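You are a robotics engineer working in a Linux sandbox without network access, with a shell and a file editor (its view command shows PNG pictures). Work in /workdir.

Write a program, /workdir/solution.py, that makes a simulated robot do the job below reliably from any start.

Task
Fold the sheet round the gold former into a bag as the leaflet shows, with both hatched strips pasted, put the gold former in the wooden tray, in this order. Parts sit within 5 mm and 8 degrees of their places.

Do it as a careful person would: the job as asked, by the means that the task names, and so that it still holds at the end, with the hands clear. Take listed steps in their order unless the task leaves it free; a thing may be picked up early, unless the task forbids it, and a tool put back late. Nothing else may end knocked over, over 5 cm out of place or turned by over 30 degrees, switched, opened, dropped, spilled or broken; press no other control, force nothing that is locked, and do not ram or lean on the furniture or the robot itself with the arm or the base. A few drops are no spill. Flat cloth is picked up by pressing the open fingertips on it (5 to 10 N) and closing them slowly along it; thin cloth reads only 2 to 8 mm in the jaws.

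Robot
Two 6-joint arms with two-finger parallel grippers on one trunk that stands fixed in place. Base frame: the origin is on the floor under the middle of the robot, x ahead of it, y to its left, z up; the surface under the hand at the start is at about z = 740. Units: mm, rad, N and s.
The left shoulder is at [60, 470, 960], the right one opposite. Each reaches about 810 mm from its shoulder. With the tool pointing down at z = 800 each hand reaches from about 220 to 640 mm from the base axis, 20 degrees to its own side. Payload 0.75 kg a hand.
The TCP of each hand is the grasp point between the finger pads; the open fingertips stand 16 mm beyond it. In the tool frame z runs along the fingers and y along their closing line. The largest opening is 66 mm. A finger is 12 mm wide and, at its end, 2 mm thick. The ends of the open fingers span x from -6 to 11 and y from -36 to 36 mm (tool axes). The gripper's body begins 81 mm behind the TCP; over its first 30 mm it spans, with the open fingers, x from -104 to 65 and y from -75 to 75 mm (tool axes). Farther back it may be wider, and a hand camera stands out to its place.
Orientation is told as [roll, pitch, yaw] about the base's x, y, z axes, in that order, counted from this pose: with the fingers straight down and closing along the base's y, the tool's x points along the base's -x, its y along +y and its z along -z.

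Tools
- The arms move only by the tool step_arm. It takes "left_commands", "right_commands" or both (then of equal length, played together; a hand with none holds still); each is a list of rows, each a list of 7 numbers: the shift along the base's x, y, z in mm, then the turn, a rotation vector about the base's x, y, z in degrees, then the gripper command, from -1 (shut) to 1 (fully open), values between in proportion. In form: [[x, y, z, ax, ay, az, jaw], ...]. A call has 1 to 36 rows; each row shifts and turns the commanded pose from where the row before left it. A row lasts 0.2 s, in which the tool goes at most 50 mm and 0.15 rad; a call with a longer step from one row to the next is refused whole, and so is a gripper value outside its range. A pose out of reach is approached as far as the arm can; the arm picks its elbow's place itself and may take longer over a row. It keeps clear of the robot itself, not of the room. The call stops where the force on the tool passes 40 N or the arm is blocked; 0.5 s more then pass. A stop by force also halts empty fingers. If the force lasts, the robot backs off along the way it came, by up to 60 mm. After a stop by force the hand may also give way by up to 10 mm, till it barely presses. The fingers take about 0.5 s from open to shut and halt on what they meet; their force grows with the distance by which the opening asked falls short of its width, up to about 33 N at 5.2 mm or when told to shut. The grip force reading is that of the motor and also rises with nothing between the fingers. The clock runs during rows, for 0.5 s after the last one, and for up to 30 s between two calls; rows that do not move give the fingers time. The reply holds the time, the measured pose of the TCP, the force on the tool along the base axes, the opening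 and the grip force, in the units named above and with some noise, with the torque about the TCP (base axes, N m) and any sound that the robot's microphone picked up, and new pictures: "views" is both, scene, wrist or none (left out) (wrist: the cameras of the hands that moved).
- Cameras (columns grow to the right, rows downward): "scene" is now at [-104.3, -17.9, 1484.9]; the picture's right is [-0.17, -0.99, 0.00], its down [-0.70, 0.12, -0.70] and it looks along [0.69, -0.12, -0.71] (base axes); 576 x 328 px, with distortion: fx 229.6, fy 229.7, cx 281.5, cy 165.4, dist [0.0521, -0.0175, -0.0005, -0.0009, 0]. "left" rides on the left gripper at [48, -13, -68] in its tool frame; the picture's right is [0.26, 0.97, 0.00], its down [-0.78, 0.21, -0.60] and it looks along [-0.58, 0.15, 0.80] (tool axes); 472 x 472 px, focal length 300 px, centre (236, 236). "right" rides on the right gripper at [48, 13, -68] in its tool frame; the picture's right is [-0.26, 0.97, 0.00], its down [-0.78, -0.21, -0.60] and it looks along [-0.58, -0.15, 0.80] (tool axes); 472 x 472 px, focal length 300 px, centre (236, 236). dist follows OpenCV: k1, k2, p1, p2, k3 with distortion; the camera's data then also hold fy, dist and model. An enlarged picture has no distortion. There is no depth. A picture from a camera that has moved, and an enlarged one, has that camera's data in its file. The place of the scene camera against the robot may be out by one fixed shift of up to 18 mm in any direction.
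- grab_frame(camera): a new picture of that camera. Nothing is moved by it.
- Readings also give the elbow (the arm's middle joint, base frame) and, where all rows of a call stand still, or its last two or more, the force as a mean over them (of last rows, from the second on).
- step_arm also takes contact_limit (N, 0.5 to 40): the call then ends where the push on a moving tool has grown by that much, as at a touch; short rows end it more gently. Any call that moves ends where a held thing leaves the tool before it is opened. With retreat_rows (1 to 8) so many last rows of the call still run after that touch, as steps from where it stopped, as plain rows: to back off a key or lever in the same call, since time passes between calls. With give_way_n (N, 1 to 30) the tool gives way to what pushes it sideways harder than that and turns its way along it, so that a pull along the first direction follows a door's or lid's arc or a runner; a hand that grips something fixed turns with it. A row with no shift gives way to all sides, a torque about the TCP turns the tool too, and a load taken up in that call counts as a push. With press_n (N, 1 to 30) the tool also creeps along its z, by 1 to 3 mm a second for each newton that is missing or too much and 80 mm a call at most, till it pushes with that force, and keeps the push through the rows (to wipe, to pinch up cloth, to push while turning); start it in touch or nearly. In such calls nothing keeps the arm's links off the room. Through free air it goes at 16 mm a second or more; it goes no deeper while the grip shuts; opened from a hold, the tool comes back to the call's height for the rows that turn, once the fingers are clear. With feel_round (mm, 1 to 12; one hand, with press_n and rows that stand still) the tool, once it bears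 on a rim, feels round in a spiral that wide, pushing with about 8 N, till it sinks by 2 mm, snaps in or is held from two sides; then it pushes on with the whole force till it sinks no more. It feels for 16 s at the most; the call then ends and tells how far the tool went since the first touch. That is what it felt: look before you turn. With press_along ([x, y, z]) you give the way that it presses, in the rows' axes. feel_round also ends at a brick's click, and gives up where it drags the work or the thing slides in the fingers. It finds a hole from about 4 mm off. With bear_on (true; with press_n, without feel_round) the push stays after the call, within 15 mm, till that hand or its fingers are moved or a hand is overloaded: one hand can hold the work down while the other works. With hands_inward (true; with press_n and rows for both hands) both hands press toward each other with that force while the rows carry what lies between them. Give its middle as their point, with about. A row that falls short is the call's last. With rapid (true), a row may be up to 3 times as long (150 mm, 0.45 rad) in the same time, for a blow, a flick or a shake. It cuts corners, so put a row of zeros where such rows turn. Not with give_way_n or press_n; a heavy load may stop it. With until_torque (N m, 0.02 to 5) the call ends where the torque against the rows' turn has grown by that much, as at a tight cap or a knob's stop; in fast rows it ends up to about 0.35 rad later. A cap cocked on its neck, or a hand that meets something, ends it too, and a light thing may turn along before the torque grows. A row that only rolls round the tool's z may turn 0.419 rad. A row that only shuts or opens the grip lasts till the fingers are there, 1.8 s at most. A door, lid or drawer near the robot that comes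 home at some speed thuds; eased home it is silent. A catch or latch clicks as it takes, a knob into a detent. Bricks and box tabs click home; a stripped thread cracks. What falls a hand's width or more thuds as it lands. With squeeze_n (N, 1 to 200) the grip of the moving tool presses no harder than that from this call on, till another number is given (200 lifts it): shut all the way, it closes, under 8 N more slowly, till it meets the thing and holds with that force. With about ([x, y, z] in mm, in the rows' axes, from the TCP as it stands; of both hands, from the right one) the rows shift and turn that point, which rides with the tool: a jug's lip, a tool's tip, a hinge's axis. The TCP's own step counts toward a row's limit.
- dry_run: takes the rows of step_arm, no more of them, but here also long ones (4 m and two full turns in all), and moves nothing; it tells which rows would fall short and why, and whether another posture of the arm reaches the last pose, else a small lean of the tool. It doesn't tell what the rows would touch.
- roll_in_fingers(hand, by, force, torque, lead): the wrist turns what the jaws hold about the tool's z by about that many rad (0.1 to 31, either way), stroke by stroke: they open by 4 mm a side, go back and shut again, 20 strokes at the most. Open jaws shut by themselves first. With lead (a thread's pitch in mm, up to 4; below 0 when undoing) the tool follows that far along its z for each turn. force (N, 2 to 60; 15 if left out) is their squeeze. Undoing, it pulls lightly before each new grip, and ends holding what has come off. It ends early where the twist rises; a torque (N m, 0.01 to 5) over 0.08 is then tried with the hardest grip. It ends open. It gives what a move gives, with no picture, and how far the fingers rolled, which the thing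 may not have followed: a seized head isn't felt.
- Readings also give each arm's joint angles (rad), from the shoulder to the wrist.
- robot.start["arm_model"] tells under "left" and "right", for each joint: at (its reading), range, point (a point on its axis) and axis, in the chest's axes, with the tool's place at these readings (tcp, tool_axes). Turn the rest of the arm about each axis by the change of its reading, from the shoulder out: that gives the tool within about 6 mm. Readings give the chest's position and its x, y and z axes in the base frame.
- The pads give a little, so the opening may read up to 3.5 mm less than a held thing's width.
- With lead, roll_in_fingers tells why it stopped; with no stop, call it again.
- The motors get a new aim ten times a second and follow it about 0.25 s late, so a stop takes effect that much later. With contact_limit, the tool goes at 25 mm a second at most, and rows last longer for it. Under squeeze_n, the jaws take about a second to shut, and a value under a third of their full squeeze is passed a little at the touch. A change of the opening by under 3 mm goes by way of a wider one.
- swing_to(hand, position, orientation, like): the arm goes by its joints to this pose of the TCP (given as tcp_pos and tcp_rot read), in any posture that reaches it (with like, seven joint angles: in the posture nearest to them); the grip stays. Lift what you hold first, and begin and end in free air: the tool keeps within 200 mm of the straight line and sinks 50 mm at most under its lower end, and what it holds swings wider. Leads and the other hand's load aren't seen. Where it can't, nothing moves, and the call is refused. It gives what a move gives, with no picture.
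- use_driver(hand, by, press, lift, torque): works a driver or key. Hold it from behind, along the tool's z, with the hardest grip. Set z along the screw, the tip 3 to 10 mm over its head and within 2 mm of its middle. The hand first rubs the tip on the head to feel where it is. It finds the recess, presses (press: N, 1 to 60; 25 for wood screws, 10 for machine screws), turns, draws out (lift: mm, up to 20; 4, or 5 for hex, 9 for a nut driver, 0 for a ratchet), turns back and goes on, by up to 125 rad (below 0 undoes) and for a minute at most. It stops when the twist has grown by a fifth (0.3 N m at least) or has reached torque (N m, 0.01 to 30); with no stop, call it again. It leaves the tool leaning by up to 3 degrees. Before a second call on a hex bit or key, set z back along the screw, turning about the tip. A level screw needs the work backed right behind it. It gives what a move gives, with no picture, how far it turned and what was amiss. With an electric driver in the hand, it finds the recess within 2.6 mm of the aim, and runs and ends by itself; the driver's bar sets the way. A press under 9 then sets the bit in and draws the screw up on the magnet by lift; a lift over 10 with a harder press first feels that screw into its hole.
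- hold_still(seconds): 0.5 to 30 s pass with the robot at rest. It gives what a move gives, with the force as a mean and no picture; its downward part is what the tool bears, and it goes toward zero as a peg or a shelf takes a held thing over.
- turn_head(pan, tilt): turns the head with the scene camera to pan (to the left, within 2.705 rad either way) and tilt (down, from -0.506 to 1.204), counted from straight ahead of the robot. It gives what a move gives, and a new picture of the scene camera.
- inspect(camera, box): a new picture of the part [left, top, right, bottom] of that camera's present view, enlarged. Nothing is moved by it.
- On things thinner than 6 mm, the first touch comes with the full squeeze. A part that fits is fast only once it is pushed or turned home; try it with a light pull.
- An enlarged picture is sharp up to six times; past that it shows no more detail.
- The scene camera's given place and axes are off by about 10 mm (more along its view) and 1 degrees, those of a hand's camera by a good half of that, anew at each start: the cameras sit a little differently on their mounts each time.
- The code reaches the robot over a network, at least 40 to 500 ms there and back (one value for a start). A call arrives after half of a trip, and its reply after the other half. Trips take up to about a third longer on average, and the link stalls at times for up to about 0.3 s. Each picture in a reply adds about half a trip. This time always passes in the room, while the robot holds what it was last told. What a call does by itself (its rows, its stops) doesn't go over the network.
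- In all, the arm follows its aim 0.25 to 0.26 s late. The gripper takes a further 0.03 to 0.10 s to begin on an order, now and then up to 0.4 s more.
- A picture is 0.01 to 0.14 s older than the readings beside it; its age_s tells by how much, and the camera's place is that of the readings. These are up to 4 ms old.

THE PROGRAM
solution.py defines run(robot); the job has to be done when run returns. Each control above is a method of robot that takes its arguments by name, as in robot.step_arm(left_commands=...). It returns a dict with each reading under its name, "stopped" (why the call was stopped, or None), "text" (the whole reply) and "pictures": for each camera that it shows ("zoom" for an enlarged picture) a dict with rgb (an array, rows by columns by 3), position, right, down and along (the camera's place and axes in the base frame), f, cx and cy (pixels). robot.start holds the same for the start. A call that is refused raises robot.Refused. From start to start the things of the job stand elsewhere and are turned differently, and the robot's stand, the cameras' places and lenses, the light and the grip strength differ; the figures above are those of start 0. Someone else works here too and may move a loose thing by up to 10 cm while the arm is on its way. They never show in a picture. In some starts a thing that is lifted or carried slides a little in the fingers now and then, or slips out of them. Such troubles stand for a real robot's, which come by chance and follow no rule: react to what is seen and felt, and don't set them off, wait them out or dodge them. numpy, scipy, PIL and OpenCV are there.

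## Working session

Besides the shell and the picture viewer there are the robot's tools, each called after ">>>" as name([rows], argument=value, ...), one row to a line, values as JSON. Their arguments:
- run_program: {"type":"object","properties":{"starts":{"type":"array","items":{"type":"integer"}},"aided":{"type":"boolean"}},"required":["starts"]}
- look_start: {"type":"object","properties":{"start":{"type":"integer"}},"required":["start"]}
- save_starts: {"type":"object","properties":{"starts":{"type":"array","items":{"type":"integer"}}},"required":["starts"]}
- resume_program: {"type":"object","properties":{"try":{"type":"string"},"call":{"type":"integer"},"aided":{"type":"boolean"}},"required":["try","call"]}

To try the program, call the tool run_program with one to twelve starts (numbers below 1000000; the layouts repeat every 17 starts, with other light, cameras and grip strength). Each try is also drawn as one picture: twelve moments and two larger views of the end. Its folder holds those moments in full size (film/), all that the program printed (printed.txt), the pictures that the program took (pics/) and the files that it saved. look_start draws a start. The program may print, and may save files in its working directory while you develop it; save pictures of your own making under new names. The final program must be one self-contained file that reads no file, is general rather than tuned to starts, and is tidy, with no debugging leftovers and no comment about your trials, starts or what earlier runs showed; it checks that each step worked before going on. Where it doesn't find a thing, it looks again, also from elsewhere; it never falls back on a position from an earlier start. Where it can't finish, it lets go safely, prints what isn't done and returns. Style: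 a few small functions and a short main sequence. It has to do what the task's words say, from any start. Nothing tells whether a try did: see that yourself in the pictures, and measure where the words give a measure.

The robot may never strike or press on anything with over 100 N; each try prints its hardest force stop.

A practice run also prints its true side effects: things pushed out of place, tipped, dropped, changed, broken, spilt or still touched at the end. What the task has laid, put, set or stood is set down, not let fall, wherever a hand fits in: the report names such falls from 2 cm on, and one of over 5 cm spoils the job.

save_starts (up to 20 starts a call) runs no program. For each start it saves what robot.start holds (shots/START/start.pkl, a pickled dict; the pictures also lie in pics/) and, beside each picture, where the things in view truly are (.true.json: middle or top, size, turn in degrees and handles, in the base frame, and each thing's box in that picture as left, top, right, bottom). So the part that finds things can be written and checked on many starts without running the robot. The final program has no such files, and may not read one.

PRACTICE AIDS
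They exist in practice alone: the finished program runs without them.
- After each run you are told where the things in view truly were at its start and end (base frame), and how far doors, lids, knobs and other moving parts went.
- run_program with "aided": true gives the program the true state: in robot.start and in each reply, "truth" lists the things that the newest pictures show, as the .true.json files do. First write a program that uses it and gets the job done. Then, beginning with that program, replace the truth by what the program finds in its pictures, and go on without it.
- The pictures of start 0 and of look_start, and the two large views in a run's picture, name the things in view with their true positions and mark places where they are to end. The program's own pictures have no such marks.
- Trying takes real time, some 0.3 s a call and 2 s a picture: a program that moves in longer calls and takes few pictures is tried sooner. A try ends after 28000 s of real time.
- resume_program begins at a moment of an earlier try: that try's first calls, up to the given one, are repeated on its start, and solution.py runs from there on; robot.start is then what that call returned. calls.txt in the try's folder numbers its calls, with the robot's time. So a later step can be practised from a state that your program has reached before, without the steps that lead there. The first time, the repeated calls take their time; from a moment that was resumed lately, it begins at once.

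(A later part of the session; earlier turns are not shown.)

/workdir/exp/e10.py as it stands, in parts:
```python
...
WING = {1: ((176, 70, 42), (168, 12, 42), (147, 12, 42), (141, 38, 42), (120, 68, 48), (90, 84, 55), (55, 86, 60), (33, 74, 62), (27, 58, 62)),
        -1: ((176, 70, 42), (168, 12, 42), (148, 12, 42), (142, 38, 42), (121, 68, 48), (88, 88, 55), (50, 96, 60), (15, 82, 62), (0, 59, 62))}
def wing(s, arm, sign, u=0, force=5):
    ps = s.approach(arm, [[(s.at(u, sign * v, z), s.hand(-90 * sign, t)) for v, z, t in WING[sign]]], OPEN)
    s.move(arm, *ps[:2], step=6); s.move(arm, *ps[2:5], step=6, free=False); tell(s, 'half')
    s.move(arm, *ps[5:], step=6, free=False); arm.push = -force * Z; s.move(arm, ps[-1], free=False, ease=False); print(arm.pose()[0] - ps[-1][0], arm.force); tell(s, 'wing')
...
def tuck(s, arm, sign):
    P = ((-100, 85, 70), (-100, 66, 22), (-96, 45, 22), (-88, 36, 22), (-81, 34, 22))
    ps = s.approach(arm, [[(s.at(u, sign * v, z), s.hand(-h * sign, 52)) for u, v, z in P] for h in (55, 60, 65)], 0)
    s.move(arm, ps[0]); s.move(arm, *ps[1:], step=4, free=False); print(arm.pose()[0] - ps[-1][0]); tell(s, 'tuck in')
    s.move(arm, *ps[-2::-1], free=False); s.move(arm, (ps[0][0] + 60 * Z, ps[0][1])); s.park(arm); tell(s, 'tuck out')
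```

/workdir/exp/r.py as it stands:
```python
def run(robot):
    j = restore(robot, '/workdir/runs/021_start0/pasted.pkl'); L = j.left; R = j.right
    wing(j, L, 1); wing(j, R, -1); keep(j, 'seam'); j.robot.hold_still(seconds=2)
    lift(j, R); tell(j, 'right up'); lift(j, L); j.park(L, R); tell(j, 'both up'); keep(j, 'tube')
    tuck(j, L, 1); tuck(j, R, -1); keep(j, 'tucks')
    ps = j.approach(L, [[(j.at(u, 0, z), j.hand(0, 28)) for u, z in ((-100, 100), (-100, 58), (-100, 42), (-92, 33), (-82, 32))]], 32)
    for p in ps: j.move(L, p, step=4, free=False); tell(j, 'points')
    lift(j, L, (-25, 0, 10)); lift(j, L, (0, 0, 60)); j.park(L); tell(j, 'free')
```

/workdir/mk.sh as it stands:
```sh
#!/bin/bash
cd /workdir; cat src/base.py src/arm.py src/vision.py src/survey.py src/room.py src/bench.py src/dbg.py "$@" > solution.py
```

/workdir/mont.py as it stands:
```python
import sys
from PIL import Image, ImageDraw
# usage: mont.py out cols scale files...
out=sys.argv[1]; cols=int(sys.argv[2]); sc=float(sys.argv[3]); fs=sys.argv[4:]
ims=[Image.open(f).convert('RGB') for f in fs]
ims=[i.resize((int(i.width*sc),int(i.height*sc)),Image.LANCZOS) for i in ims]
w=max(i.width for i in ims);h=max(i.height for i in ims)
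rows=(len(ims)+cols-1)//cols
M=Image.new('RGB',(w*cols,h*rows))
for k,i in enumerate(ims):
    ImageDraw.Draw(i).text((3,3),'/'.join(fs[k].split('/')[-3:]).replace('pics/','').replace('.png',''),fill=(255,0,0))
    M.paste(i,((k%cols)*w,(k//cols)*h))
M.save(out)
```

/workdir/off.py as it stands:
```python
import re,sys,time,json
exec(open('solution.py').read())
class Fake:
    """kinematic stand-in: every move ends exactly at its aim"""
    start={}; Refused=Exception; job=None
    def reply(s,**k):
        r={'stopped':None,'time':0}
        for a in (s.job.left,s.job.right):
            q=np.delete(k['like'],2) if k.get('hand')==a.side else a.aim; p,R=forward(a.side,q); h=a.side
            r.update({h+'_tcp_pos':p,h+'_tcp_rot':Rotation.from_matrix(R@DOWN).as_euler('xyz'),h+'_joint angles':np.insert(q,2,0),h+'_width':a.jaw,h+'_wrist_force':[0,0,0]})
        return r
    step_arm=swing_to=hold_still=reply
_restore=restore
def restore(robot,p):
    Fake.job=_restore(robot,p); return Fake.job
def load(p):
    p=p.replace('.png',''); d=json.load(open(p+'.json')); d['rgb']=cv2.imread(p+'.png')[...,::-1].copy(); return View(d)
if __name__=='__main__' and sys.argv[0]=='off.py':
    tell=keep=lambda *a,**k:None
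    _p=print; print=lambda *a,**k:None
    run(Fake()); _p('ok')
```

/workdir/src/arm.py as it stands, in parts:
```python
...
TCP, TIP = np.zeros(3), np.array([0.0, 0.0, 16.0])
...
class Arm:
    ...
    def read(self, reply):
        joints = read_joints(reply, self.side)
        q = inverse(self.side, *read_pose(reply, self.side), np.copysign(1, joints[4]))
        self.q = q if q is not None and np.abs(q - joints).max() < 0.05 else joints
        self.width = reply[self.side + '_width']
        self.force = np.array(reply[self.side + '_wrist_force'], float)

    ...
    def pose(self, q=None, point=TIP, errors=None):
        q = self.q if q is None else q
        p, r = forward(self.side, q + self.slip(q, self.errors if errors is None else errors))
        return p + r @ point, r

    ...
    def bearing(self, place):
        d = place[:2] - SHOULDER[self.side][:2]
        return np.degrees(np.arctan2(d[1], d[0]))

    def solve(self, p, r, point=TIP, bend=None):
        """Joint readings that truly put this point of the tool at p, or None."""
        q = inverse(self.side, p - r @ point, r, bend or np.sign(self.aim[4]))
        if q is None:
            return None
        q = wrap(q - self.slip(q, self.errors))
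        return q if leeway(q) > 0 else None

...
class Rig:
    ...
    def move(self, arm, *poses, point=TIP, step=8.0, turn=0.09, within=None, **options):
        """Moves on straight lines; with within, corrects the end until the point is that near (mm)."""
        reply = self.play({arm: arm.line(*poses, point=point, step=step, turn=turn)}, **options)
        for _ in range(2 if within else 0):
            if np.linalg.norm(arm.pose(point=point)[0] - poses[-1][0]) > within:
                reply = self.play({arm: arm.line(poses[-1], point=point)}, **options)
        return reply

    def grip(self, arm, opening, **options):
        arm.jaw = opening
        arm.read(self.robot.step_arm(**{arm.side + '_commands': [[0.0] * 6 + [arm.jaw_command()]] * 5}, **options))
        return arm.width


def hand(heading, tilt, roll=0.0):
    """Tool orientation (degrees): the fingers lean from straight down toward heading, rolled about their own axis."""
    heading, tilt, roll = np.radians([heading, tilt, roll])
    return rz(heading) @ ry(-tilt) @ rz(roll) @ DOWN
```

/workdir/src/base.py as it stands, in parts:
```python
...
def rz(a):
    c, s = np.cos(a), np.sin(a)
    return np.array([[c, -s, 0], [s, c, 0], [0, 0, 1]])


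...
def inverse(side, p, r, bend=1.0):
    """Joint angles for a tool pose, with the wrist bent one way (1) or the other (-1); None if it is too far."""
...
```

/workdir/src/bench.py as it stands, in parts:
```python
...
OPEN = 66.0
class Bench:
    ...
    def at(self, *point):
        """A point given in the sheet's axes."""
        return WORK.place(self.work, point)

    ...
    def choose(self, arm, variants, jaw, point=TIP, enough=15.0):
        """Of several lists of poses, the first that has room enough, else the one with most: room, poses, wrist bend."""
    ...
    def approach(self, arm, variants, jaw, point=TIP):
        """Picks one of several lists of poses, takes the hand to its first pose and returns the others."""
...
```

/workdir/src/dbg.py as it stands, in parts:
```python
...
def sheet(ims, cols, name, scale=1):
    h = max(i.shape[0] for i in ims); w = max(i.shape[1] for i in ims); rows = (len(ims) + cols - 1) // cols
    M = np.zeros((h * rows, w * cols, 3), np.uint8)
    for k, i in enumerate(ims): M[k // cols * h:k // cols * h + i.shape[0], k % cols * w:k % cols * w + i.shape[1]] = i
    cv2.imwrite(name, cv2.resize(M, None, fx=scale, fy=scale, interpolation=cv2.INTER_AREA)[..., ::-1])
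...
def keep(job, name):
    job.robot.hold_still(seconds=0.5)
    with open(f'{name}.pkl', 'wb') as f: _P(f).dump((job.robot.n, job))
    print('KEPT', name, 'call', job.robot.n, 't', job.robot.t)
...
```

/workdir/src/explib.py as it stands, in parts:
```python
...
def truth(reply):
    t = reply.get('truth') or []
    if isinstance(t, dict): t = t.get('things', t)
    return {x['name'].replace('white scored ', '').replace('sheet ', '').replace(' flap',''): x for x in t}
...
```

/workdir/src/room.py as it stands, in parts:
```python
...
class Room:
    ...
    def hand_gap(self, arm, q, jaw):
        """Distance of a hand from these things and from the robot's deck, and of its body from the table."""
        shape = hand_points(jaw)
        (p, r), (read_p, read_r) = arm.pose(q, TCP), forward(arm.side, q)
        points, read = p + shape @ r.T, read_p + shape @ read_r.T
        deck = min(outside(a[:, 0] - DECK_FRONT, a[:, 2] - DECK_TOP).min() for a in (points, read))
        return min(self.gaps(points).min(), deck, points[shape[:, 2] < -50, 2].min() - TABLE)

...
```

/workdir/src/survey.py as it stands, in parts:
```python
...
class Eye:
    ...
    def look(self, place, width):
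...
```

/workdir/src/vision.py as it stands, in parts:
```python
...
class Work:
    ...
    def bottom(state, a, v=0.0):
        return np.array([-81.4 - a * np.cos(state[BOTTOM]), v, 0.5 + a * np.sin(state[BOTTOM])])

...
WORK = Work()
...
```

View /workdir/start0/pics/000_scene.png

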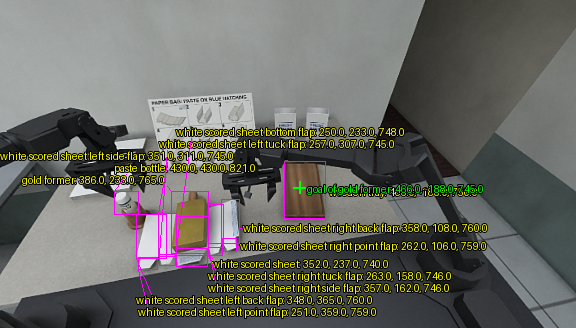

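```bash
cd /workdir && ls pics runs/002_start0/pics runs/003_start0/pics runs/021_start0/pics | head -120; cat shots/0/pics/*scene.true.json | head -c 3500
```

```text
pics:
m1.png

runs/002_start0/pics:
000_left.json
000_left.png
000_right.json
000_right.png
000_scene.json
000_scene.png
001_zoom.json
001_zoom.png
002_zoom.json
002_zoom.png
003_zoom.json
003_zoom.png

runs/003_start0/pics:
000_left.json
000_left.png
000_right.json
000_right.png
000_scene.json
000_scene.png
002_zoom.json
002_zoom.png
003_zoom.json
003_zoom.png
004_zoom.json
004_zoom.png
005_zoom.json
005_zoom.png
006_zoom.json
006_zoom.png
007_zoom.json
007_zoom.png
008_left.json
008_left.png
008_scene.json
008_scene.png
009_zoom.json
009_zoom.png
010_zoom.json
010_zoom.png
011_zoom.json
011_zoom.png
012_zoom.json
012_zoom.png

runs/021_start0/pics:
000_left.json
000_left.png
000_right.json
000_right.png
000_scene.json
000_scene.png
003_scene.json
003_scene.png
004_zoom.json
004_zoom.png
005_zoom.json
005_zoom.png
006_zoom.json
006_zoom.png
007_zoom.json
007_zoom.png
008_zoom.json
008_zoom.png
009_left.json
009_left.png
011_left.json
011_left.png
012_left.json
012_left.png
014_left.json
014_left.png
016_left.json
016_left.png
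018_left.json
018_left.png
020_left.json
020_left.png
022_left.json
022_left.png
026_zoom.json
026_zoom.png
027_zoom.json
027_zoom.png
028_zoom.json
028_zoom.png
037_zoom.json
037_zoom.png
038_zoom.json
038_zoom.png
045_zoom.json
045_zoom.png
046_zoom.json
046_zoom.png
047_right.json
047_right.png
049_right.json
049_right.png
050_right.json
050_right.png
052_right.json
052_right.png
054_right.json
054_right.png
056_right.json
056_right.png
058_right.json
058_right.png
059_right.json
059_right.png
061_right.json
061_right.png
065_left.json
065_left.png
067_left.json
067_left.png
{"time_s": 0.0, "things": [{"name": "white scored sheet", "centre": [352.0, 237.0, 740.0], "size": [100.0, 163.0, 1.0], "yaw": -88.0, "tilt": 0, "foot_top_z": [740.0, 741.0], "box": [176, 216, 208, 255]}, {"name": "gold former", "centre": [386.0, 238.0, 765.0], "size": [98.0, 222.0, 48.0], "yaw": -88.0, "tilt": 0, "foot_top_z": [741.0, 789.0], "box": [171, 191, 208, 253]}, {"name": "tray", "top": [466.0, -188.0, 745.0], "size": [138.0, 278.0], "yaw": -100.0}, {"name": "white scored sheet right point flap", "centre": [262.0, 106.0, 759.0], "handles": [[252.0, 101.0, 761.0]], "moves": "turns", "axis": [-0.04, 0.95, -0.31], "pivot": [277.0, 110.0, 758.0], "now": -0.0, "shut_open": [90.0, 0.0], "box": [222, 238, 236, 251]}, {"name": "white scored sheet right back flap", "centre": [358.0, 108.0, 760.0], "moves": "turns", "axis": [-1.0, -0.04, 0.0], "pivot": [358.0, 137.0, 751.0], "now": 6.4, "shut_open": [90.0, 0.0], "box": [221, 199, 239, 243]}, {"name": "paste bottle", "centre": [430.0, 430.0, 821.0], "size": [38.0, 38.0, 126.0], "yaw": -90.0, "tilt": 0, "foot_top_z": [758.0, 884.0], "box": [114, 191, 138, 214]}, {"name": "white scored sheet right tuck flap", "centre": [263.0, 158.0, 746.0], "handles":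 [[255.0, 158.0, 746.0]], "moves": "turns", "axis": [-0.04, 0.98, -0.2], "pivot": [277.0, 158.0, 746.0], "now": -0.0, "shut_open": [90.0, 0.0], "box": [208, 243, 222, 255]}, {"name": "white scored sheet right side flap", "centre": [357.0, 162.0, 746.0], "moves": "turns", "axis": [-1.0, -0.04, 0.0], "pivot": [356.0, 187.0, 740.0], "now": 11.4, "shut_open": [90.0, 0.0], "box": [208, 204, 223, 247]}, {"name": "white scored sheet left back flap", "centre": [348.0, 365.0, 760.0], "moves": "turns", "axis": [1.0, 0.04, 0.0], "pivot": [350.0, 336.0, 750.0], "now": 6.4, "shut_open": [90.0, 0.0], "box": [136, 214, 166, 258]}, {"name": "white scored sheet left point flap", "centre": [251.0, 359.0, 759.0], "handles": [[241.0, 363.0, 760.0]], "moves": "turns", "axis": [-0.04, 0.95, 0.31], "pivot": [267.0, 356.0, 758.0], "now": -0.0, "shut_open": [90.0, 0.0], "box": [138, 257, 157, 269]}, {"name": "white scored sheet left side flap", "centre": [351.0, 311.0, 745.0], "moves": "turns", "axis": [1.0, 0.04, 0.0], "pivot": [352.0, 287.0, 740.0], "now": 11.4, "shut_open": [90.0, 0.0], "box": [158, 213, 176, 256]}, {"name": "white scored sheet left tuck flap", "centre": [257.0, 307.0, 745.0], "handles": [[249.0, 307.0, 745.0]], "moves": "turns", "axis": [-0.04, 0.98, 0.2], "pivot": [271.0, 308.0, 745.0], "now": -0.0, "shut_open": [90.0, 0.0], "box": [159, 254, 175, 265]}, {"name": "white scored sheet bottom flap", "centre": [250.0, 233.0, 748.0], "handles": [[233.0, 232.0, 754.0]], "moves": "turns", "axis": [-0.04, 1.0, 0.0], "pivot": [271.0, 233.0, 740.0], "now": 19.9, "shut_open": [90.0, 0.0], "box": [176, 248, 207, 266]}, {"name": "wooden tray", "centre": [466.0, -188.0, 750.0], "size": [150.0, 290.0, 20.0], "yaw": -100.0, "tilt": 0, "foot_top_z": [740.0, 760.0], "box": [284, 161, 325, 218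]}]}
```

```bash
cd /workdir && python mont.py pics/m1.png 2 1 runs/002_start0/pics/00[123]_zoom.png $(ls runs/021_start0/pics/*zoom.png | tail -1); nproc; free -g | head -2
```

```text
2
               total        used        free      shared  buff/cache   available
Mem:               3           0           3           0           0           3
```

View /workdir/pics/m1.png

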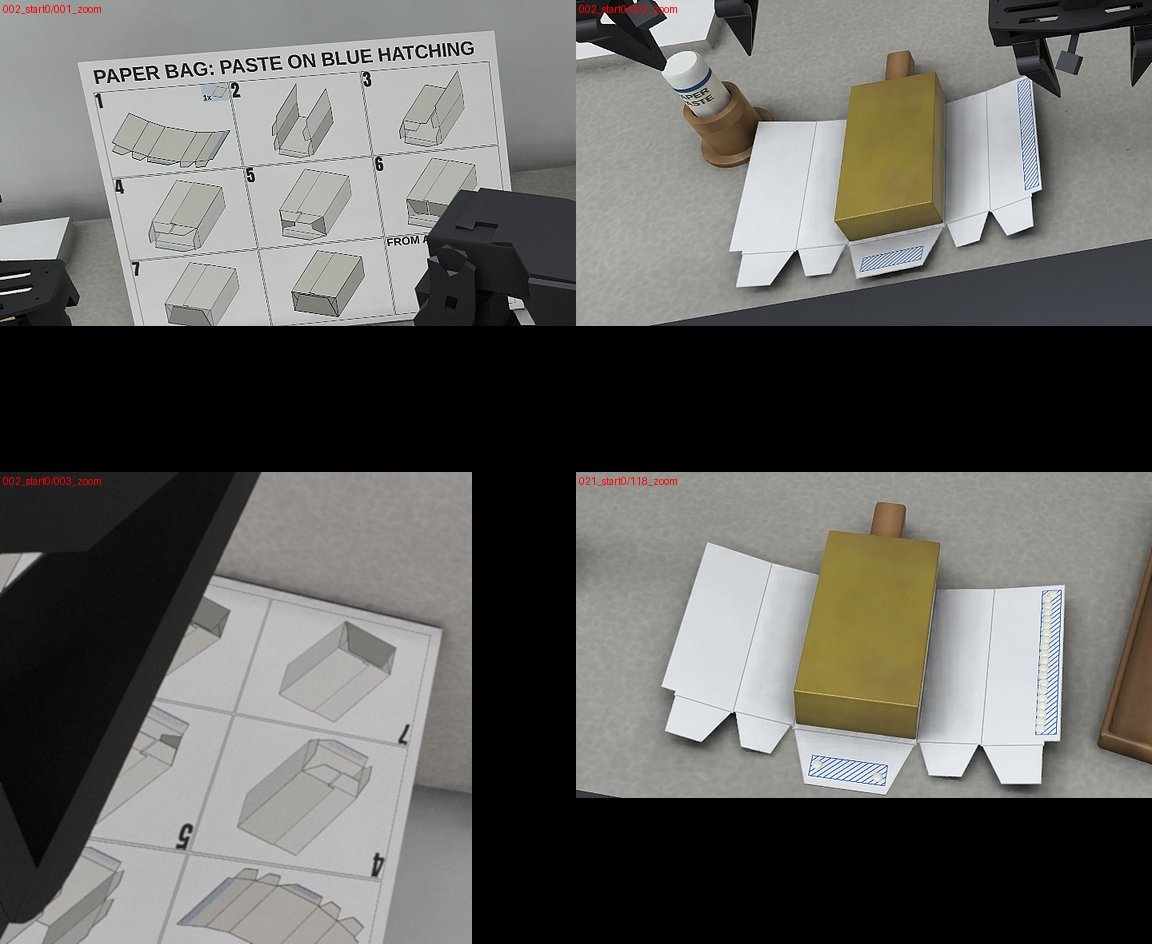

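```bash
cd /workdir && cat > t.py <<'E'
exec(open('off.py').read())
j=restore(Fake(),'runs/021_start0/pasted.pkl'); R=j.right
print(j.work[:3], j.room.tray, j.room.holder)
for v,z,t in WING[-1]:
  for bend in (1,-1):
    p,r=j.at(0,-v,z),j.hand(90,t)
    q=inverse('right',p-r@TIP,r,bend); q2=R.solve(p,r,TIP,bend)
    print(v,z,t,bend,np.degrees(q), None if q2 is None else round(j.room.hand_gap(R,q2,66)))
E
python t.py
```

```text
[387.6 106.2   0. ] [ 461.8 -187.3   -0.2] [423.5 432.    0. ]
176 70 42 1 [  36.9   32.6  101.9   64.4   37.6 -105.9] 46
176 70 42 -1 [  36.9   32.6  101.9 -115.6  -37.6   74.1] 46
168 12 42 1 [  37.8   41.2  100.    73.4   34.6 -116.2] 0
168 12 42 -1 [  37.8   41.2  100.  -106.6  -34.6   63.8] 0
148 12 42 1 [  39.9   42.7   96.7   71.9   33.9 -112.4] 17
148 12 42 -1 [  39.9   42.7   96.7 -108.1  -33.9   67.6] 17
142 38 42 1 [  40.5   39.5   96.3   67.1   34.8 -106.2] 34
142 38 42 -1 [  40.5   39.5   96.3 -112.9  -34.8   73.8] 34
121 68 48 1 [  41.    38.1   95.5   74.2   37.1 -110.3] 55
121 68 48 -1 [  41.    38.1   95.5 -105.8  -37.1   69.7] 55
88 88 55 1 [  42.6   39.6   92.5   83.6   38.9 -115.9] 62
88 88 55 -1 [ 42.6  39.6  92.5 -96.4 -38.9  64.1] 62
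50 96 60 1 [  45.2   43.3   86.9   89.8   39.4 -118.1] 76
50 96 60 -1 [ 45.2  43.3  86.9 -90.2 -39.4  61.9] 76
15 82 62 1 [  47.8   49.2   79.5   92.5   38.3 -118. ] 63
15 82 62 -1 [ 47.8  49.2  79.5 -87.5 -38.3  62. ] 63
0 59 62 1 [  49.    53.9   75.    93.6   37.4 -118.4] 40
0 59 62 -1 [ 49.   53.9  75.  -86.4 -37.4  61.6] 40
```

```bash
cd /workdir && sed -i 's/-1: ((176, 70, 42), (168, 12, 42)/-1: ((174, 70, 42), (165, 14, 42)/' exp/e10.py && ./mk.sh exp/e10.py exp/r.py && python off.py
```

```text
Traceback (most recent call last):
  File "/workdir/off.py", line 21, in <module>
    run(Fake()); _p('ok')
    ~~~^^^^^^^^
  File "<string>", line 1050, in run
  File "<string>", line 1043, in tuck
  File "<string>", line 893, in approach
Trouble: no room for the left hand
```

```bash
cd /workdir && cat > t.py <<'E'
exec(open('off.py').read())
j=restore(Fake(),'runs/021_start0/pasted.pkl'); R=j.right; L=j.left
P = ((-100, 85, 70), (-100, 66, 22), (-96, 45, 22), (-88, 36, 22), (-81, 34, 22))
for arm,sign in ((L,1),(R,-1)):
 for t in (0,15,30,40,52):
  print(arm.side,t,[ (h,round(j.choose(arm,[[(j.at(u, sign * v, z), j.hand(-h * sign, t)) for u, v, z in P]],0,enough=99)[0],0)) for h in (0,30,45,55,65,75,90)])
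E
python t.py
```

```text
left 0 [(0, np.float64(30.0)), (30, np.float64(30.0)), (45, np.float64(30.0)), (55, np.float64(28.0)), (65, np.float64(26.0)), (75, np.float64(26.0)), (90, np.float64(29.0))]
left 15 [(0, np.float64(18.0)), (30, np.float64(11.0)), (45, np.float64(8.0)), (55, np.float64(7.0)), (65, np.float64(7.0)), (75, np.float64(9.0)), (90, np.float64(14.0))]
left 30 [(0, np.float64(-3.0)), (30, np.float64(-3.0)), (45, -inf), (55, -inf), (65, -inf), (75, np.float64(4.0)), (90, np.float64(14.0))]
left 40 [(0, np.float64(-25.0)), (30, np.float64(-23.0)), (45, np.float64(-9.0)), (55, np.float64(-8.0)), (65, np.float64(-8.0)), (75, np.float64(1.0)), (90, np.float64(19.0))]
left 52 [(0, np.float64(-36.0)), (30, np.float64(-32.0)), (45, np.float64(-29.0)), (55, np.float64(-25.0)), (65, np.float64(-16.0)), (75, np.float64(-3.0)), (90, np.float64(19.0))]
right 0 [(0, np.float64(3.0)), (30, np.float64(3.0)), (45, np.float64(3.0)), (55, np.float64(3.0)), (65, np.float64(3.0)), (75, np.float64(3.0)), (90, np.float64(3.0))]
right 15 [(0, np.float64(11.0)), (30, np.float64(17.0)), (45, np.float64(18.0)), (55, np.float64(19.0)), (65, np.float64(19.0)), (75, np.float64(18.0)), (90, np.float64(17.0))]
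right 30 [(0, np.float64(-3.0)), (30, np.float64(-3.0)), (45, np.float64(8.0)), (55, np.float64(7.0)), (65, np.float64(6.0)), (75, np.float64(10.0)), (90, np.float64(19.0))]
right 40 [(0, np.float64(-23.0)), (30, np.float64(-15.0)), (45, np.float64(-8.0)), (55, -inf), (65, -inf), (75, np.float64(1.0)), (90, np.float64(14.0))]
right 52 [(0, np.float64(-31.0)), (30, np.float64(-21.0)), (45, np.float64(-18.0)), (55, np.float64(-12.0)), (65, np.float64(-2.0)), (75, np.float64(11.0)), (90, np.float64(21.0))]
```

```bash
cd /workdir && sed -i 's/for h in (55, 60, 65)\]/for h in (65, 72, 80, 85)]/' exp/e10.py && sed -i 's/j.hand(0, 28))/j.hand(0, 22))/' exp/r.py && ./mk.sh exp/e10.py exp/r.py && python off.py
```

```text
ok
```

>>> resume_program(try="021_start0", call=87, aided=true)

```text
start 0: the program crashed; ended at 417 s after 38 calls; force stops 1, the hardest at 60 N; side effects: bg right side is still touched; bg right tuck is still touched; picture: runs/023_start0/film.png
truly, at the start (base frame, mm): white scored sheet middle [352.0, 237.0, 740.0], turned -88.0 degrees; gold former middle [386.0, 238.0, 765.0], turned -88.0 degrees; tray top [466.0, -188.0, 745.0], turned -100.0 degrees; white scored sheet right point flap middle [262.0, 106.0, 759.0], turned to -0.0 degrees (shut 90.0, open 0.0); white scored sheet right back flap middle [358.0, 108.0, 760.0], turned to 6.4 degrees (shut 90.0, open 0.0); paste bottle middle [430.0, 430.0, 821.0], turned -90.0 degrees; white scored sheet right tuck flap middle [263.0, 158.0, 746.0], turned to -0.0 degrees (shut 90.0, open 0.0); white scored sheet right side flap middle [357.0, 162.0, 746.0], turned to 11.4 degrees (shut 90.0, open 0.0); white scored sheet left back flap middle [348.0, 365.0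, 760.0], turned to 6.4 degrees (shut 90.0, open 0.0); white scored sheet left point flap middle [251.0, 359.0, 759.0], turned to -0.0 degrees (shut 90.0, open 0.0); white scored sheet left side flap middle [351.0, 311.0, 745.0], turned to 11.4 degrees (shut 90.0, open 0.0); white scored sheet left tuck flap middle [257.0, 307.0, 745.0], turned to -0.0 degrees (shut 90.0, open 0.0); white scored sheet bottom flap middle [250.0, 233.0, 748.0], turned to 19.9 degrees (shut 90.0, open 0.0); wooden tray middle [466.0, -188.0, 750.0], turned -100.0 degrees
truly, at the end (base frame, mm): white scored sheet middle [392.0, 104.0, 740.0], turned -88.0 degrees; gold former middle [425.0, 106.0, 765.0], turned -88.0 degrees; white scored sheet right tuck flap middle [309.0, 65.0, 766.0], turned to 65.8 degrees (shut 90.0, open 0.0); white scored sheet right point flap middle [297.0, 81.0, 792.0], turned to -0.0 degrees (shut 90.0, open 0.0); white scored sheet bottom flap middle [288.0, 101.0, 740.0], turned to -0.0 degrees (shut 90.0, open 0.0); white scored sheet left point flap middle [295.0, 123.0, 790.0], turned to 0.0 degrees (shut 90.0, open 0.0); white scored sheet left tuck flap middle [307.0, 139.0, 765.0], turned to 70.0 degrees (shut 90.0, open 0.0); white scored sheet right side flap middle [395.0, 55.0, 766.0], turned to 91.6 degrees (shut 90.0, open 0.0); white scored sheet right back flap middle [393.0, 86.0, 792.0], turned to 88.5 degrees (shut 90.0, open 0.0); white scored sheet left back flap middle [392.0, 124.0, 790.0], turned to 90.8 degrees (shut 90.0, open 0.0); white scored sheet left side flap middle [391.0, 155.0, 766.0], turned to 90.0 degrees (shut 90.0, open 0.0); wooden tray middle [466.0, -188.0, 750.0], turned -100.0 degrees; paste bottle middle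 [432.0, 429.0, 821.0], turned -89.0 degrees
truly, parts that move: white scored sheet right point flap turns from 90 (shut) to 0 (open) degrees: -0 at the start, -0 to -0 on the way, -0 at the end; white scored sheet right back flap turns from 90 (shut) to 0 (open) degrees: 6.4 at the start, 4.8 to 90.9 on the way, 88.5 at the end; white scored sheet right tuck flap turns from 90 (shut) to 0 (open) degrees: -0 at the start, -0 to 66.1 on the way, 65.8 at the end; white scored sheet right side flap turns from 90 (shut) to 0 (open) degrees: 11.4 at the start, 0 to 91.6 on the way, 91.6 at the end; white scored sheet left back flap turns from 90 (shut) to 0 (open) degrees: 6.4 at the start, 6.4 to 90.8 on the way, 90.8 at the end; white scored sheet left point flap turns from 90 (shut) to 0 (open) degrees: -0 at the start, -0 to -0 on the way, 0 at the end; white scored sheet left side flap turns from 90 (shut) to 0 (open) degrees: 11.4 at the start, 0 to 92.4 on the way, 90 at the end; white scored sheet left tuck flap turns from 90 (shut) to 0 (open) degrees: -0 at the start, -0 to 78.4 on the way, 70 at the end
half t=315 LS=57 LB=21 RS=11 RB=5 LT=0 RT=-0 LP=-0 RP=-0 B=-0 | sheet [392.0, 104.0, 740.0] 2.0 t0 | former [425.0, 105.0, 765.0] 2.0 t0 (call 91)
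[ 0.2 -0.4  0.8] [-0.4 -0.2  0.6]
wing t=321 LS=91 LB=88 RS=11 RB=5 LT=0 RT=-0 LP=-0 RP=-0 B=-0 | sheet [392.0, 104.0, 740.0] 2.0 t0 | former [425.0, 105.0, 765.0] 2.0 t0 (call 94)
half t=337 LS=91 LB=89 RS=60 RB=20 LT=0 RT=0 LP=-0 RP=-0 B=-0 | sheet [392.0, 104.0, 740.0] 2.0 t0 | former [425.0, 105.0, 765.0] 2.0 t0 (call 98)
[-1.1  1.2  1.4] [2.9 3.3 1.7]
wing t=344 LS=91 LB=90 RS=90 RB=90 LT=0 RT=0 LP=-0 RP=-0 B=-0 | sheet [392.0, 104.0, 740.0] 2.0 t0 | former [425.0, 105.0, 765.0] 2.0 t0 (call 101)
KEPT seam call 102 t 344.8
right up t=349 LS=91 LB=90 RS=90 RB=90 LT=0 RT=0 LP=-0 RP=-0 B=-0 | sheet [392.0, 104.0, 740.0] 2.0 t0 | former [425.0, 105.0, 765.0] 2.0 t0 (call 105)
both up t=370 LS=91 LB=90 RS=90 RB=90 LT=0 RT=0 LP=-0 RP=-0 B=-0 | sheet [392.0, 104.0, 740.0] 2.0 t0 | former [425.0, 105.0, 765.0] 2.0 t0 (call 111)
KEPT tube call 112 t 371.7
[-8.   0.5 -1.1]
tuck in t=388 LS=92 LB=88 RS=89 RB=91 LT=78 RT=0 LP=0 RP=-0 B=-0 | sheet [392.0, 104.0, 740.0] 2.0 t0 | former [425.0, 104.0, 765.0] 2.0 t0 (call 117)
tuck out t=401 LS=92 LB=89 RS=90 RB=90 LT=70 RT=0 LP=0 RP=-0 B=-0 | sheet [392.0, 104.0, 740.0] 2.0 t0 | former [425.0, 105.0, 765.0] 2.0 t0 (call 121)
Traceback (most recent call last):
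  File "solution.py", line 1050, in run
    tuck(j, L, 1); tuck(j, R, -1); keep(j, 'tucks')
                   ~~~~^^^^^^^^^^
  File "solution.py", line 1044, in tuck
    s.move(arm, ps[0]); s.move(arm, *ps[1:], step=4, free=False); print(arm.pose()[0] - ps[-1][0]); tell(s, 'tuck in')
                        ~~~~~~^^^^^^^^^^^^^^^^^^^^^^^^^^^^^^^^^^
  File "solution.py", line 272, in move
    reply = self.play({arm: arm.line(*poses, point=point, step=step, turn=turn)}, **options)
  File "solution.py", line 260, in play
    raise Trouble(reply['stopped'])
<run_path>.Trouble: stopped in row 15 (right hand): the force on the tool passed its limit at 60 N (the readings are from after the stop); the commanded pose is now the measured one
```

```bash
cd /workdir && ls runs/023_start0/pics/*zoom.png | tail -9; python mont.py pics/m1.png 3 0.8 $(ls runs/023_start0/pics/*zoom.png | tail -8); ls runs/023_start0/film
```

```text
runs/023_start0/pics/127_zoom.png
runs/023_start0/pics/130_zoom.png
runs/023_start0/pics/135_zoom.png
runs/023_start0/pics/138_zoom.png
runs/023_start0/pics/142_zoom.png
runs/023_start0/pics/150_zoom.png
runs/023_start0/pics/156_zoom.png
runs/023_start0/pics/161_zoom.png
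00_298s.png
01_315s.png
02_315s.png
03_332s.png
04_352s.png
05_352s.png
06_370s.png
07_370s.png
08_391s.png
09_413s.png
10_413s.png
11_417s.png
```

View /workdir/pics/m1.png

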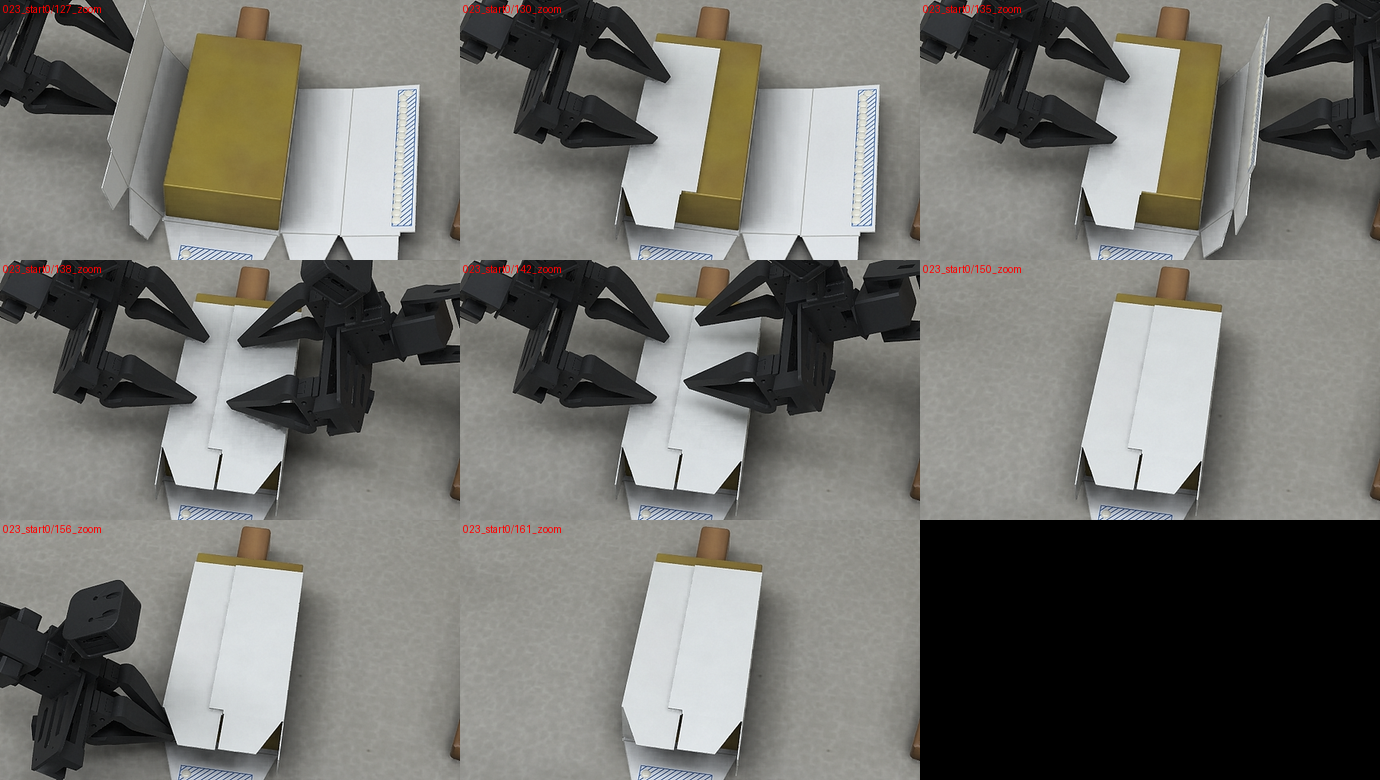

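```bash
cd /workdir
cat > exp/r.py <<'E'
def run(robot):
    s = restore(robot, '/workdir/runs/021_start0/posed.pkl'); L = s.left; R = s.right; D = []
    def snap(tag, N=None):
        d = dict(q=L.q.copy(), qr=R.q.copy(), tag=tag, w=L.width)
        for c in ('left', 'right'): d[c] = s.robot.grab_frame(camera=c)['pictures'][c]
        v = s.eye.look(L.pose(point=TCP)[0] - 45 * Z, 240); d['scene'] = dict(rgb=v.rgb, position=v.pos, right=v.axes[:, 0], down=v.axes[:, 1], along=v.axes[:, 2], f=v.f, cx=v.centre[0] + .5, cy=v.centre[1] + .5)
        t = d['truth'] = s.robot.truth['paste bottle']; D.append(d); pickle.dump(D, open('bottle.pkl', 'wb'))
        print(tag, L.pose(point=TCP)[0], None if N is None else L.pose(point=N)[0], t['centre'], t['tilt'], t['foot_top_z'], L.width)
    s.approach(R, [[(s.at(30, -270, 70), s.hand(h, 55, r))] for h in (80, 70) for r in (0,)], OPEN)
    b = np.array([*s.room.holder[:2], 855.])
    (_, Rr), = s.approach(L, [[(b + 75 * Z, hand(L.bearing(b) + a, 25)), (b, hand(L.bearing(b) + a, 25))] for a in (-20, -40, -60, -80)], OPEN, TCP)
    snap('above')
    s.move(L, (b, Rr), point=TCP, step=6, within=1.5); snap('round'); s.grip(L, 0)
    p, r = L.pose(point=TCP); N = (np.array([*s.room.holder[:2], 758.]) - p) @ r; N[1] = 0; home = p + r @ N; snap('shut', N)
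    s.move(L, (home + 105 * Z, r), point=N, free=False); snap('up', N)
    _, (r2, a2, n2) = WORK.wing(s.work, -1)
    for k, a in (('side', r2 + 50.6 * a2 + 72 * U), ('side2', r2 + 50.6 * a2 - 66 * U), ('bottom', WORK.bottom(s.work, 31.5, -26))):
        a = s.at(*a); R2 = rz(np.radians(L.bearing(a)) - np.arctan2(r[1, 2], r[0, 2])) @ r
        s.move(L, (np.r_[a[:2], 860], R2), point=N, step=16); s.move(L, (a + 22 * Z, R2), point=N, within=1.5); snap(k, N)
        s.move(L, (np.r_[a[:2], 860], R2), point=N)
    keep(s, 'held')
E
./mk.sh exp/e10.py exp/r.py
```

```text
(no output)
```

>>> resume_program(try="021_start0", call=55, aided=true)

```text
start 0: the program ran to its end; ended at 281 s after 42 calls; force stops 0; side effects: bg paste is still touched; picture: runs/024_start0/film.png
truly, at the start (base frame, mm): white scored sheet middle [352.0, 237.0, 740.0], turned -88.0 degrees; gold former middle [386.0, 238.0, 765.0], turned -88.0 degrees; tray top [466.0, -188.0, 745.0], turned -100.0 degrees; white scored sheet right point flap middle [262.0, 106.0, 759.0], turned to -0.0 degrees (shut 90.0, open 0.0); white scored sheet right back flap middle [358.0, 108.0, 760.0], turned to 6.4 degrees (shut 90.0, open 0.0); paste bottle middle [430.0, 430.0, 821.0], turned -90.0 degrees; white scored sheet right tuck flap middle [263.0, 158.0, 746.0], turned to -0.0 degrees (shut 90.0, open 0.0); white scored sheet right side flap middle [357.0, 162.0, 746.0], turned to 11.4 degrees (shut 90.0, open 0.0); white scored sheet left back flap middle [348.0, 365.0, 760.0], turned to 6.4 degrees (shut 90.0, open 0.0); white scored sheet left point flap middle [251.0, 359.0, 759.0], turned to -0.0 degrees (shut 90.0, open 0.0); white scored sheet left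 side flap middle [351.0, 311.0, 745.0], turned to 11.4 degrees (shut 90.0, open 0.0); white scored sheet left tuck flap middle [257.0, 307.0, 745.0], turned to -0.0 degrees (shut 90.0, open 0.0); white scored sheet bottom flap middle [250.0, 233.0, 748.0], turned to 19.9 degrees (shut 90.0, open 0.0); wooden tray middle [466.0, -188.0, 750.0], turned -100.0 degrees
truly, at the end (base frame, mm): white scored sheet middle [392.0, 104.0, 740.0], turned -88.0 degrees; gold former middle [425.0, 105.0, 765.0], turned -88.0 degrees; tray top [466.0, -188.0, 745.0], turned -100.0 degrees; paste bottle middle [281.0, 74.0, 912.0], turned -124.0 degrees; wooden tray middle [466.0, -188.0, 750.0], turned -100.0 degrees; white scored sheet right back flap middle [397.0, -25.0, 760.0], turned to 6.4 degrees (shut 90.0, open 0.0); white scored sheet right point flap middle [300.0, -26.0, 760.0], turned to -0.0 degrees (shut 90.0, open 0.0); white scored sheet bottom flap middle [289.0, 101.0, 748.0], turned to 19.9 degrees (shut 90.0, open 0.0); white scored sheet right tuck flap middle [302.0, 26.0, 746.0], turned to -0.0 degrees (shut 90.0, open 0.0); white scored sheet right side flap middle [396.0, 29.0, 746.0], turned to 11.8 degrees (shut 90.0, open 0.0); white scored sheet left tuck flap middle [297.0, 176.0, 746.0], turned to -0.0 degrees (shut 90.0, open 0.0); white scored sheet left point flap middle [291.0, 227.0, 759.0], turned to -0.0 degrees (shut 90.0, open 0.0); white scored sheet left side flap middle [390.0, 179.0, 746.0], turned to 11.6 degrees (shut 90.0, open 0.0); white scored sheet left back flap middle [388.0, 232.0, 760.0], turned to 6.4 degrees (shut 90.0, open 0.0); finished printed bag middle [810.0, -180.0, 820.0], turned -98.0 degrees; finished printed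 bag middle [780.0, -330.0, 820.0], turned -107.0 degrees
truly, parts that move: white scored sheet right point flap turns from 90 (shut) to 0 (open) degrees: -0 at the start, -0 to -0 on the way, -0 at the end; white scored sheet right back flap turns from 90 (shut) to 0 (open) degrees: 6.4 at the start, 6.4 to 6.4 on the way, 6.4 at the end; white scored sheet right tuck flap turns from 90 (shut) to 0 (open) degrees: -0 at the start, -0 to -0 on the way, -0 at the end; white scored sheet right side flap turns from 90 (shut) to 0 (open) degrees: 11.4 at the start, 11.4 to 11.8 on the way, 11.8 at the end; white scored sheet left back flap turns from 90 (shut) to 0 (open) degrees: 6.4 at the start, 6.4 to 6.4 on the way, 6.4 at the end; white scored sheet left point flap turns from 90 (shut) to 0 (open) degrees: -0 at the start, -0 to -0 on the way, -0 at the end; white scored sheet left side flap turns from 90 (shut) to 0 (open) degrees: 11.4 at the start, 11.4 to 11.6 on the way, 11.6 at the end; white scored sheet left tuck flap turns from 90 (shut) to 0 (open) degrees: -0 at the start, -0 to -0 on the way, -0 at the end
above [423.8 431.5 932.2] None [430.0, 430.0, 821.0] 0 [758.0, 884.0] 66.0
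round [422.7 432.3 854.1] None [430.0, 430.0, 821.0] 0 [758.0, 884.0] 66.0
shut [423.  431.3 854.5] [423.  430.8 758. ] [430.0, 429.0, 821.0] 0 [758.0, 884.0] 36.7
up [422.3 430.6 957.4] [421.7 429.9 860.9] [429.0, 429.0, 924.0] 0 [861.0, 988.0] 36.7
side [467.6 -38.6 885.3] [467.4 -39.5 788.8] [470.0, -41.0, 846.0] 1 [783.0, 910.0] 36.7
side2 [327.8 -43.7 884.9] [327.6 -43.9 788.5] [330.0, -45.0, 841.0] 1 [778.0, 904.0] 36.7
bottom [277.1  76.1 871.1] [277.2  75.9 774.6] [281.0, 75.0, 827.0] 0 [764.0, 890.0] 36.7
KEPT held call 97 t 281.4
```

```bash
cd /workdir && cat > t.py <<'E'
exec(open('off.py').read())
D=pickle.load(open('runs/024_start0/bottle.pkl','rb'))
sheet([d['left']['rgb'] for d in D if d['tag'] in('above','shut','up','side','side2','bottom')]+[D[4]['right']['rgb'],D[6]['right']['rgb']]+[d['scene']['rgb'][:,50:522] for d in D[3:]],4,'pics/m1.png',0.8)
E
python t.py
```

```text
(no output)
```

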